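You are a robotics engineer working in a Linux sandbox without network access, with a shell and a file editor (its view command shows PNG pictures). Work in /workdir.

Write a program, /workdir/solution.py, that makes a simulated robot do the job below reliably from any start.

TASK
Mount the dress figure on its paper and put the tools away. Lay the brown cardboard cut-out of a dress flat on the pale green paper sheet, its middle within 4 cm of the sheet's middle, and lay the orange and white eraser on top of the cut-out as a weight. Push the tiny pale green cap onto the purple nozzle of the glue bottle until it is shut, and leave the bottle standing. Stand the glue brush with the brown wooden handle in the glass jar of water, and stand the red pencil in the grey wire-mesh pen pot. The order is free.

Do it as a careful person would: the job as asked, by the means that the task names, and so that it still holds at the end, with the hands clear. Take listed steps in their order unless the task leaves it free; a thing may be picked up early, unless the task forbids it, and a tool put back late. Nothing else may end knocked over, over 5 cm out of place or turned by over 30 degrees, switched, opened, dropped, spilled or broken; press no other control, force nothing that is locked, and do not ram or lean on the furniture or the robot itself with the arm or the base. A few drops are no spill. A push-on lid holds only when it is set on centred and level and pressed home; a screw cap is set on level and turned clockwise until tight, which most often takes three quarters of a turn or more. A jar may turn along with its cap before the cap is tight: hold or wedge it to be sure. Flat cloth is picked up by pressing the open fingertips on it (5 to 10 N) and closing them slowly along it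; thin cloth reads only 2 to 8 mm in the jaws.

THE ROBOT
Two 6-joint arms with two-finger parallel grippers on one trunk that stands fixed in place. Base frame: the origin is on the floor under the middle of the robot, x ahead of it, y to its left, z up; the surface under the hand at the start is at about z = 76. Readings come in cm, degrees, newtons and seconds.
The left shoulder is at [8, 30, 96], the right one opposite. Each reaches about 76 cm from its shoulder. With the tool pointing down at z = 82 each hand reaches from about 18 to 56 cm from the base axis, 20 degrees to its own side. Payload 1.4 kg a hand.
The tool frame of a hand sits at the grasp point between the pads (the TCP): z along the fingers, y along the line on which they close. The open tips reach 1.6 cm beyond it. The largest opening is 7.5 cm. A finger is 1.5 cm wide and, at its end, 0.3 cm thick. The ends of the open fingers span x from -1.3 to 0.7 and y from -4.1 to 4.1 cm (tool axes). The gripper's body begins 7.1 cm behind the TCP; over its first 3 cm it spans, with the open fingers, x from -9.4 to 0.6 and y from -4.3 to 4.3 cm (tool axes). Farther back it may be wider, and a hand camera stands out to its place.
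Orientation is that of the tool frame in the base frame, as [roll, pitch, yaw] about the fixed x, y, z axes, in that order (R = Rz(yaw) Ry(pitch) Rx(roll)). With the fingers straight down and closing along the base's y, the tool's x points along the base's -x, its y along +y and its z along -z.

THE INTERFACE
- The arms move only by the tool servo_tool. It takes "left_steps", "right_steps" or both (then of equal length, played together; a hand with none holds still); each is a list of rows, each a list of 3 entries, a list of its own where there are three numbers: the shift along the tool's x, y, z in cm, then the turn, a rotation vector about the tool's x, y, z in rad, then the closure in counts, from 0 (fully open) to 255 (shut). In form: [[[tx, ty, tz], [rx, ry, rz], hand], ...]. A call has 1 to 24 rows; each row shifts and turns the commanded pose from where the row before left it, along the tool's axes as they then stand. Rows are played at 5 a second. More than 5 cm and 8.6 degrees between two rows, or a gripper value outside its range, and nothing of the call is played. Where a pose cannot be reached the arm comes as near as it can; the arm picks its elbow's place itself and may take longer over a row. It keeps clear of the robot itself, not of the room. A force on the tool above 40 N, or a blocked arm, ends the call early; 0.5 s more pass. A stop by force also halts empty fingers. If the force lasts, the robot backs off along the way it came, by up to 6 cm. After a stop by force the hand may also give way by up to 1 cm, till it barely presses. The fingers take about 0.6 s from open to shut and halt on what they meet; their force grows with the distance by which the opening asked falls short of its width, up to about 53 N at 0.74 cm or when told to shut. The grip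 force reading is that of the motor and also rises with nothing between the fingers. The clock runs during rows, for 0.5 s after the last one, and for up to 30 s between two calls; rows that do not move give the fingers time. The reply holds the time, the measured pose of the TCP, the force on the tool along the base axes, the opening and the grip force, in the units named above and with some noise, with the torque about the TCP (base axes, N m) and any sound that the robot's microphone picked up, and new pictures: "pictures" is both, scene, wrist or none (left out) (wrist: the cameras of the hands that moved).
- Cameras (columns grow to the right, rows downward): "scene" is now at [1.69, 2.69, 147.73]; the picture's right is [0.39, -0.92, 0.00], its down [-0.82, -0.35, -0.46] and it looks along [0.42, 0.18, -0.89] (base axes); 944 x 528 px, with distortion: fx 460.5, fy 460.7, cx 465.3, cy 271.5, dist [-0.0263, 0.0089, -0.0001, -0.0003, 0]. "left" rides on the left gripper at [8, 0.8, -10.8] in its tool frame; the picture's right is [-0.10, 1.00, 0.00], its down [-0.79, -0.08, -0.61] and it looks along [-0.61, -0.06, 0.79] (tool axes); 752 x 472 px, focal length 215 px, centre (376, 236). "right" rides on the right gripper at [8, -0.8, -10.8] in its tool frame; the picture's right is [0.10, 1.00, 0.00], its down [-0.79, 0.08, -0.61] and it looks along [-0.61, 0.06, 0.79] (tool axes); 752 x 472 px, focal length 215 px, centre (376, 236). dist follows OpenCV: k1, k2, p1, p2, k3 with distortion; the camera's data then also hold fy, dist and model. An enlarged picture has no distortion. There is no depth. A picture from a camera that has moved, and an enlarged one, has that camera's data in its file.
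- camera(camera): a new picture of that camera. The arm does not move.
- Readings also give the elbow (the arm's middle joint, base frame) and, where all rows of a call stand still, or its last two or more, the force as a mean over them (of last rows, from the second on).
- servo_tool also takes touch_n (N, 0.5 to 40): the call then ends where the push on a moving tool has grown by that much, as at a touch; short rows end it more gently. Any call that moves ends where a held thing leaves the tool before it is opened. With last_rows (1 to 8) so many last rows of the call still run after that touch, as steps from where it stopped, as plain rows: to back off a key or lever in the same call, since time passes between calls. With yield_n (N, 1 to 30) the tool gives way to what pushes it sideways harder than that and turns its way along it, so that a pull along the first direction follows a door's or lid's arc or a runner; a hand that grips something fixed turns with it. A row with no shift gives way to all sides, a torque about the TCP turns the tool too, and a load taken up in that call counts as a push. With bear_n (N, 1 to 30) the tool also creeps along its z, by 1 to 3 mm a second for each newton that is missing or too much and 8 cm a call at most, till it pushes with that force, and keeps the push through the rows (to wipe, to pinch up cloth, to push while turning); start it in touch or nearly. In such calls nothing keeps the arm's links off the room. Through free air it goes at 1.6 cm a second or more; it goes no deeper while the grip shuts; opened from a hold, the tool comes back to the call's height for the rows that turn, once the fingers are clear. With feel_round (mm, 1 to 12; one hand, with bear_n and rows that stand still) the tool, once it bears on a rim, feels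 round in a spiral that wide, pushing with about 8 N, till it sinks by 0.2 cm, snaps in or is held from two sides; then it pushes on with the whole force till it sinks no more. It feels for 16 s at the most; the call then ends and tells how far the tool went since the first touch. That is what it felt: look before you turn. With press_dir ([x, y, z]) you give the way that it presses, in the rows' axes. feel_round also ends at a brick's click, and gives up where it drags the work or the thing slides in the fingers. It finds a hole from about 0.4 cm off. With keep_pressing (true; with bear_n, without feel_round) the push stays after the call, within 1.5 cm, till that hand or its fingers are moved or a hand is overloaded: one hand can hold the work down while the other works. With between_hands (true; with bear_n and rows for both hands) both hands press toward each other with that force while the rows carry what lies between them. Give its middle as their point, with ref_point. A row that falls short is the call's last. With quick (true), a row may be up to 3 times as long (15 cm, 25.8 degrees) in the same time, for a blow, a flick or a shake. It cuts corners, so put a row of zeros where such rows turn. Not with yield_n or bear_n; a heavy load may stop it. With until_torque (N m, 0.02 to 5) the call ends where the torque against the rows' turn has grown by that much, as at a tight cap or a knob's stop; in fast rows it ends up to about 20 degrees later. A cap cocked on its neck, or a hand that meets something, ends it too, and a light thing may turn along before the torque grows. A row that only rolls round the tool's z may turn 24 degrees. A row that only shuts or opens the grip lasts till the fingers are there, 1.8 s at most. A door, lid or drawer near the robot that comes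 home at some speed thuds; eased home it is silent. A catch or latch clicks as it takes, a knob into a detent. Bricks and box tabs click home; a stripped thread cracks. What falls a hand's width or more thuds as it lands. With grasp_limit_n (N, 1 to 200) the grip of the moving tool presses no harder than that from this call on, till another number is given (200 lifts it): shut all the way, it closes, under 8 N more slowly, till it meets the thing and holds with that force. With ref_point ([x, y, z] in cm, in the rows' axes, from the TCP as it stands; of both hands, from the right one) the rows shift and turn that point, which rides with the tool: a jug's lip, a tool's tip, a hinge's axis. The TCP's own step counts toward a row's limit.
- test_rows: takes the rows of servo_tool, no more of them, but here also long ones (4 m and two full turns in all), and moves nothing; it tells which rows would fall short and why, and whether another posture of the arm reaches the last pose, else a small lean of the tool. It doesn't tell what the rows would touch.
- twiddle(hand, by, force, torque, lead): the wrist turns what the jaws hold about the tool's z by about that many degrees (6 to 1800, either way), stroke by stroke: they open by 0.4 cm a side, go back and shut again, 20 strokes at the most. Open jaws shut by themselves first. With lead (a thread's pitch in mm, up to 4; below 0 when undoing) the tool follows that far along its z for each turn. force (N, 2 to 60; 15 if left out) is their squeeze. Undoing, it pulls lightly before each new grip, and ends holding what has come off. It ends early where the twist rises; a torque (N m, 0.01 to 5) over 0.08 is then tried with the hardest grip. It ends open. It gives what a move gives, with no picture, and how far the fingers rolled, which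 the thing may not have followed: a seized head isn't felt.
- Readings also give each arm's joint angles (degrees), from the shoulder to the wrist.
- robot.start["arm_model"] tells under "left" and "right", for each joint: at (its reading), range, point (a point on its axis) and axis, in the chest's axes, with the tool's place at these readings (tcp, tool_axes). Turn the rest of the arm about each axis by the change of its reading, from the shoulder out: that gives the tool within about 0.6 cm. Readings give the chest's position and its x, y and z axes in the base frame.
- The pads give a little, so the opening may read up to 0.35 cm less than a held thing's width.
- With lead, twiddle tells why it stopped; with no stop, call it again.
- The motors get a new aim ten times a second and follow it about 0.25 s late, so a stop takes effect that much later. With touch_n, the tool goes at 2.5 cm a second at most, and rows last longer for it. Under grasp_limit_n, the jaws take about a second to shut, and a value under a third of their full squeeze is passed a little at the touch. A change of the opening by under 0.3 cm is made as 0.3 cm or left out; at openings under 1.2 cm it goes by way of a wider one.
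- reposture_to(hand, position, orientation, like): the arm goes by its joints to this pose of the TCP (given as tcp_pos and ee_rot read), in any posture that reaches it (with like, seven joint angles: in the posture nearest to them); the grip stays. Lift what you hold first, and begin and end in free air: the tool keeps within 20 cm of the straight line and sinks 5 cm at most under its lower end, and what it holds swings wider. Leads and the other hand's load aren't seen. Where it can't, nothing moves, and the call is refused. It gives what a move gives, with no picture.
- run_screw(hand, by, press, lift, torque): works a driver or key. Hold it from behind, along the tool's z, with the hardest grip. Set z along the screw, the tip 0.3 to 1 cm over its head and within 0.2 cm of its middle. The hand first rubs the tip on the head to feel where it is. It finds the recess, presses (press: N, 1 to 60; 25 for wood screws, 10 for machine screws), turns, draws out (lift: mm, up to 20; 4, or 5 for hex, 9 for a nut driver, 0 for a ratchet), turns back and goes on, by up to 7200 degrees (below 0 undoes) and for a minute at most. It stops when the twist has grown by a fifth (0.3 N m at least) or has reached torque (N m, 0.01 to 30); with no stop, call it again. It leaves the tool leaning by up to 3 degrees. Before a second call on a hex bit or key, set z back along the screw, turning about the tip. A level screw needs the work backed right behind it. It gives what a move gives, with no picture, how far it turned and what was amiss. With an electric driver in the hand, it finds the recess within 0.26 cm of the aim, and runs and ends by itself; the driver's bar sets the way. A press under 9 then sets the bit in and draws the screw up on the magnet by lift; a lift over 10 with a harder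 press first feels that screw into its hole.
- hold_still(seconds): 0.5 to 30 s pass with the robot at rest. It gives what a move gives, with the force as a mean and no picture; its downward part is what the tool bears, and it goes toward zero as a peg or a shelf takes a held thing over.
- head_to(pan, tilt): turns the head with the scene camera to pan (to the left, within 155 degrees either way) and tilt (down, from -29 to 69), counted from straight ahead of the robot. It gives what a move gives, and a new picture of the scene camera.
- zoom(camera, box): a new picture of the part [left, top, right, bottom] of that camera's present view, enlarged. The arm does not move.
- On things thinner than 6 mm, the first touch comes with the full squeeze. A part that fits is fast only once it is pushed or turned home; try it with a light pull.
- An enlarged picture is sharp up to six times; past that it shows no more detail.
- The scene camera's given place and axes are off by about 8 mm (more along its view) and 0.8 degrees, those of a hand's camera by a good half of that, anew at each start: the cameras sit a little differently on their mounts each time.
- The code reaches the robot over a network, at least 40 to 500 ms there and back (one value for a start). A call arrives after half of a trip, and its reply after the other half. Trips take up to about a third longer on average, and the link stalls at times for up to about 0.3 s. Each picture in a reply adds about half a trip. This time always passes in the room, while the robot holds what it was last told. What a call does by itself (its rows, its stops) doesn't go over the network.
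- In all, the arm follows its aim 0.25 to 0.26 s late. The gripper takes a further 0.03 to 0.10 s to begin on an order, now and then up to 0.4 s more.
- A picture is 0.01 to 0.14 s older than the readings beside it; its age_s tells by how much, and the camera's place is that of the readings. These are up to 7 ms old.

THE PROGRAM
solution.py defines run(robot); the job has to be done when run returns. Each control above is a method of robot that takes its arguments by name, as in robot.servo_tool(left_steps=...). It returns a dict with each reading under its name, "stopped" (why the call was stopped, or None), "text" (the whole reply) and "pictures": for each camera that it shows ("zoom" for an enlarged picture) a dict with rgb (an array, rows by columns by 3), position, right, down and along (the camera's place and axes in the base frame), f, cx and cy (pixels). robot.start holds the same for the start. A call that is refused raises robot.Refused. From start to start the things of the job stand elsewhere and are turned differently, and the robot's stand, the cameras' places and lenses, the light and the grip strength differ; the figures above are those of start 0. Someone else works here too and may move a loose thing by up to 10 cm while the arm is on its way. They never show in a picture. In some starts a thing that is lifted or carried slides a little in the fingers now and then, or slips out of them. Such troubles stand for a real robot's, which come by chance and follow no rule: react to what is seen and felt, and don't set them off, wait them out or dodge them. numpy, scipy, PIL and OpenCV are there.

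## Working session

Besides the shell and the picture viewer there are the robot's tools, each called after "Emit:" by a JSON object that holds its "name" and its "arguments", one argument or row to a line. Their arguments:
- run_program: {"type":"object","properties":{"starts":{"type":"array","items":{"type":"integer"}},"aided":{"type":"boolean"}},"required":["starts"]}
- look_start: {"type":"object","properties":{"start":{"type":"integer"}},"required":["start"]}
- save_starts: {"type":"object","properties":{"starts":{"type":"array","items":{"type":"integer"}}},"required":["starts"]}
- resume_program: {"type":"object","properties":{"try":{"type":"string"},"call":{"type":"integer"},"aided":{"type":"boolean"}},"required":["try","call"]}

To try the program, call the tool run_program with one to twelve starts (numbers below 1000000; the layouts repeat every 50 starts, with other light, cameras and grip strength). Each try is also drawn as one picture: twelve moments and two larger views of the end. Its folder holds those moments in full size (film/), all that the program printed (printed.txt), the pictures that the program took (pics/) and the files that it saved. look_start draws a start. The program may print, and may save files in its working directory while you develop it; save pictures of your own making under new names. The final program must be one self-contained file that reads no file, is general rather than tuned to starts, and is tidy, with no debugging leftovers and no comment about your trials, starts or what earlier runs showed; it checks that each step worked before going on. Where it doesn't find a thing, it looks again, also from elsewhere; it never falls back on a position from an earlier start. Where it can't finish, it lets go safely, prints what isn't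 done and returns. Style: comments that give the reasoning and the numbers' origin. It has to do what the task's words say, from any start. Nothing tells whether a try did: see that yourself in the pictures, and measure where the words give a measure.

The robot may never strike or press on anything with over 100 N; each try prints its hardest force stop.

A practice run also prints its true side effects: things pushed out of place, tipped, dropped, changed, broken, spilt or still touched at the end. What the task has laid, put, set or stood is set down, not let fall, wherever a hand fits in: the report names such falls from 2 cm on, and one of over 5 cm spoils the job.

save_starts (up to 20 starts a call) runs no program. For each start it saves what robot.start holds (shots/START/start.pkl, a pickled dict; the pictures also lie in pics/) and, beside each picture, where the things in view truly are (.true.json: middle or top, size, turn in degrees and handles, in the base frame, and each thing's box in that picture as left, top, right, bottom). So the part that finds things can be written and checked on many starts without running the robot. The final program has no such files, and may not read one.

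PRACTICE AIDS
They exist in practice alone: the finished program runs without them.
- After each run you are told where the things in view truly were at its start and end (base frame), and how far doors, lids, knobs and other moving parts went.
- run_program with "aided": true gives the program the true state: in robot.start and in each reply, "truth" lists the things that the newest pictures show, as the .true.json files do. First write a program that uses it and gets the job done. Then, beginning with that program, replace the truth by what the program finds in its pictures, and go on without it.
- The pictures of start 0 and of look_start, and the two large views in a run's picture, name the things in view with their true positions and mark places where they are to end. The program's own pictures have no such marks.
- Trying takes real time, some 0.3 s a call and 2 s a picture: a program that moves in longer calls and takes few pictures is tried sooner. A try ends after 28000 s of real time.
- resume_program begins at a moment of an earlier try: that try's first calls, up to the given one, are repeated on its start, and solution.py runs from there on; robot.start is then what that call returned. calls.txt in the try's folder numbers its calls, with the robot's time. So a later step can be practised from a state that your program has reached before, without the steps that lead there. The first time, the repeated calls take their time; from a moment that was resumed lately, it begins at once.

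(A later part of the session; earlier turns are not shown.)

View /workdir/dev/ends_073.png

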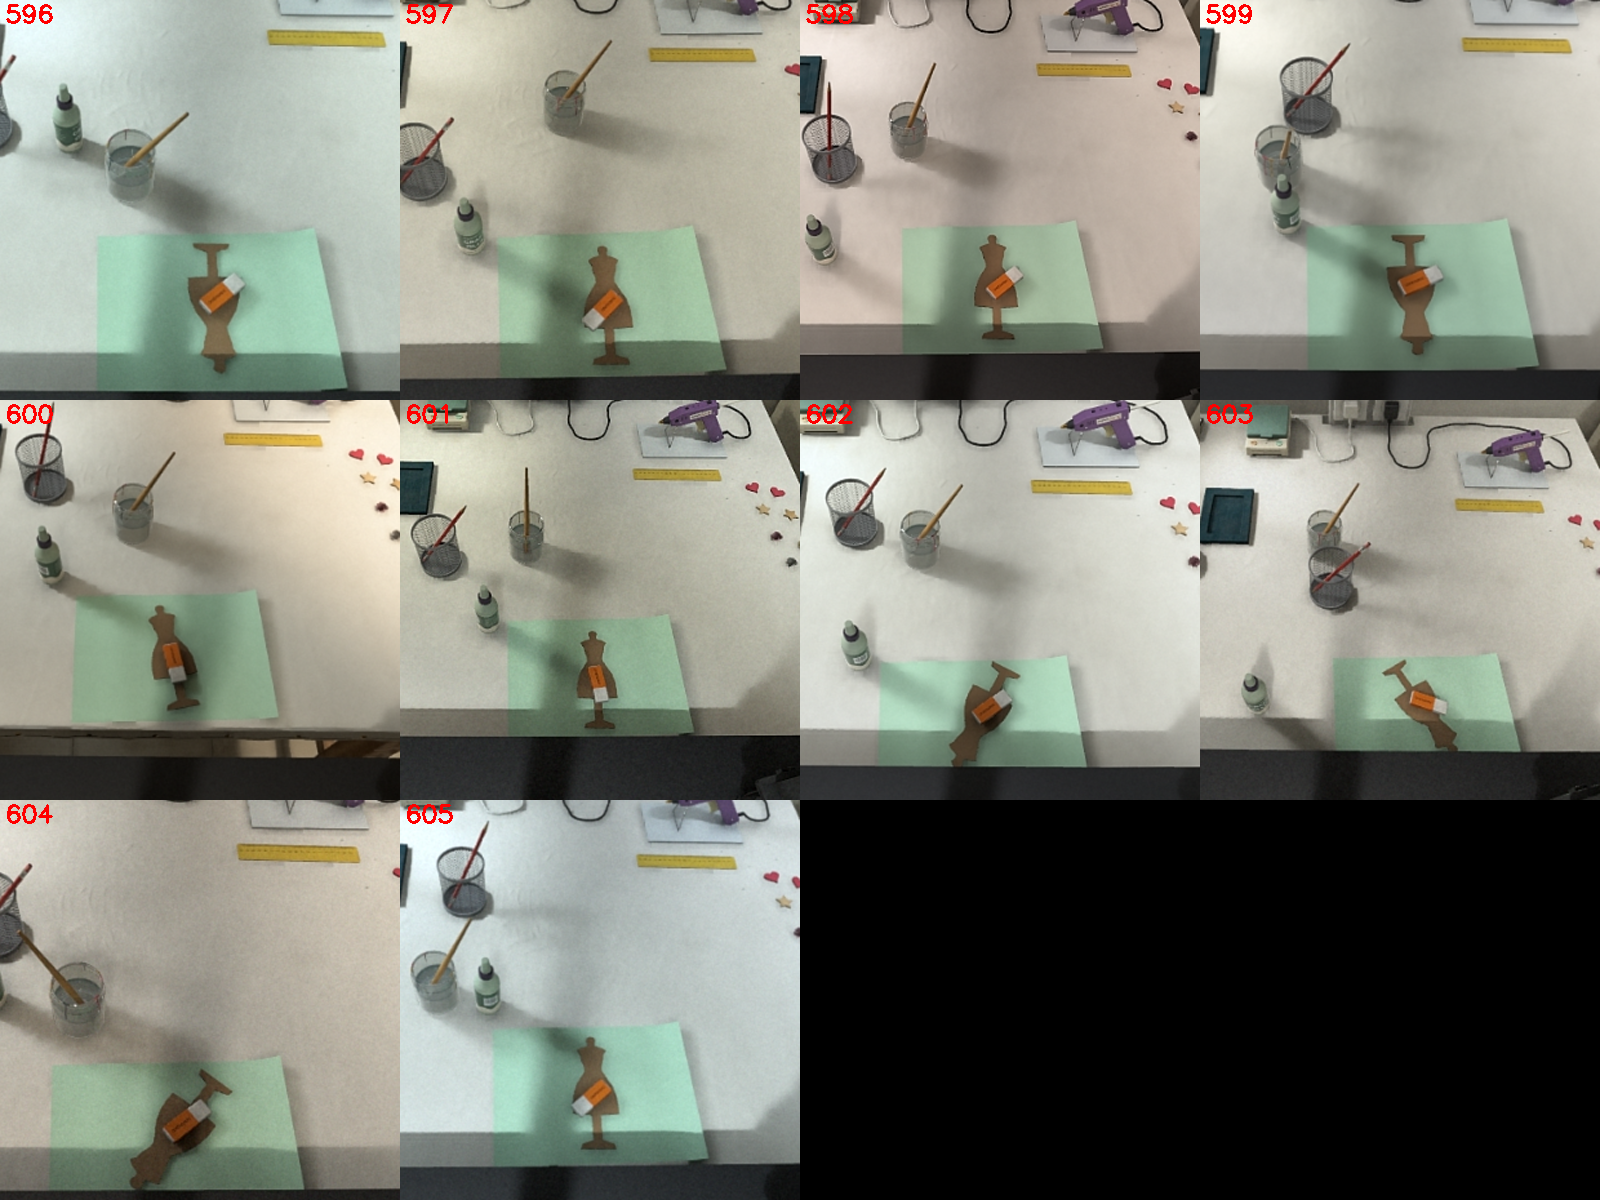

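View /workdir/dev/caps_073.png

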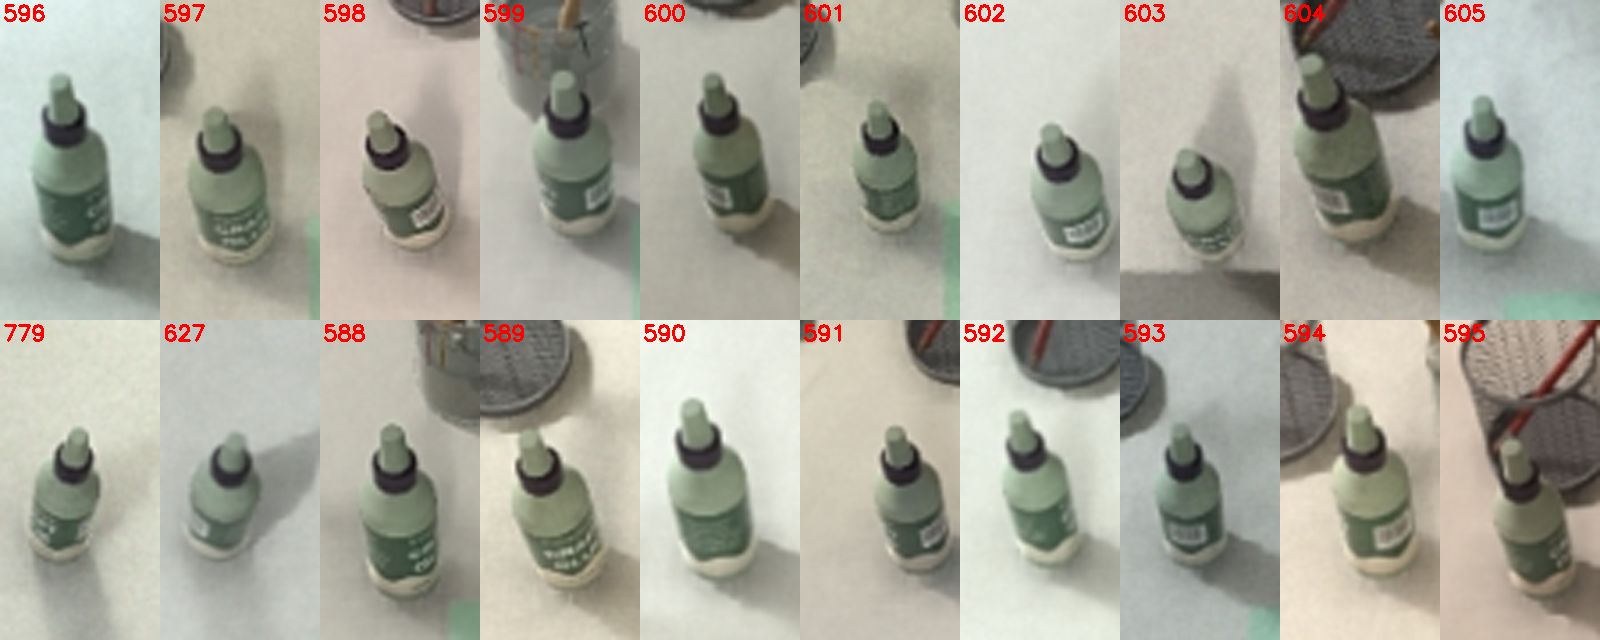

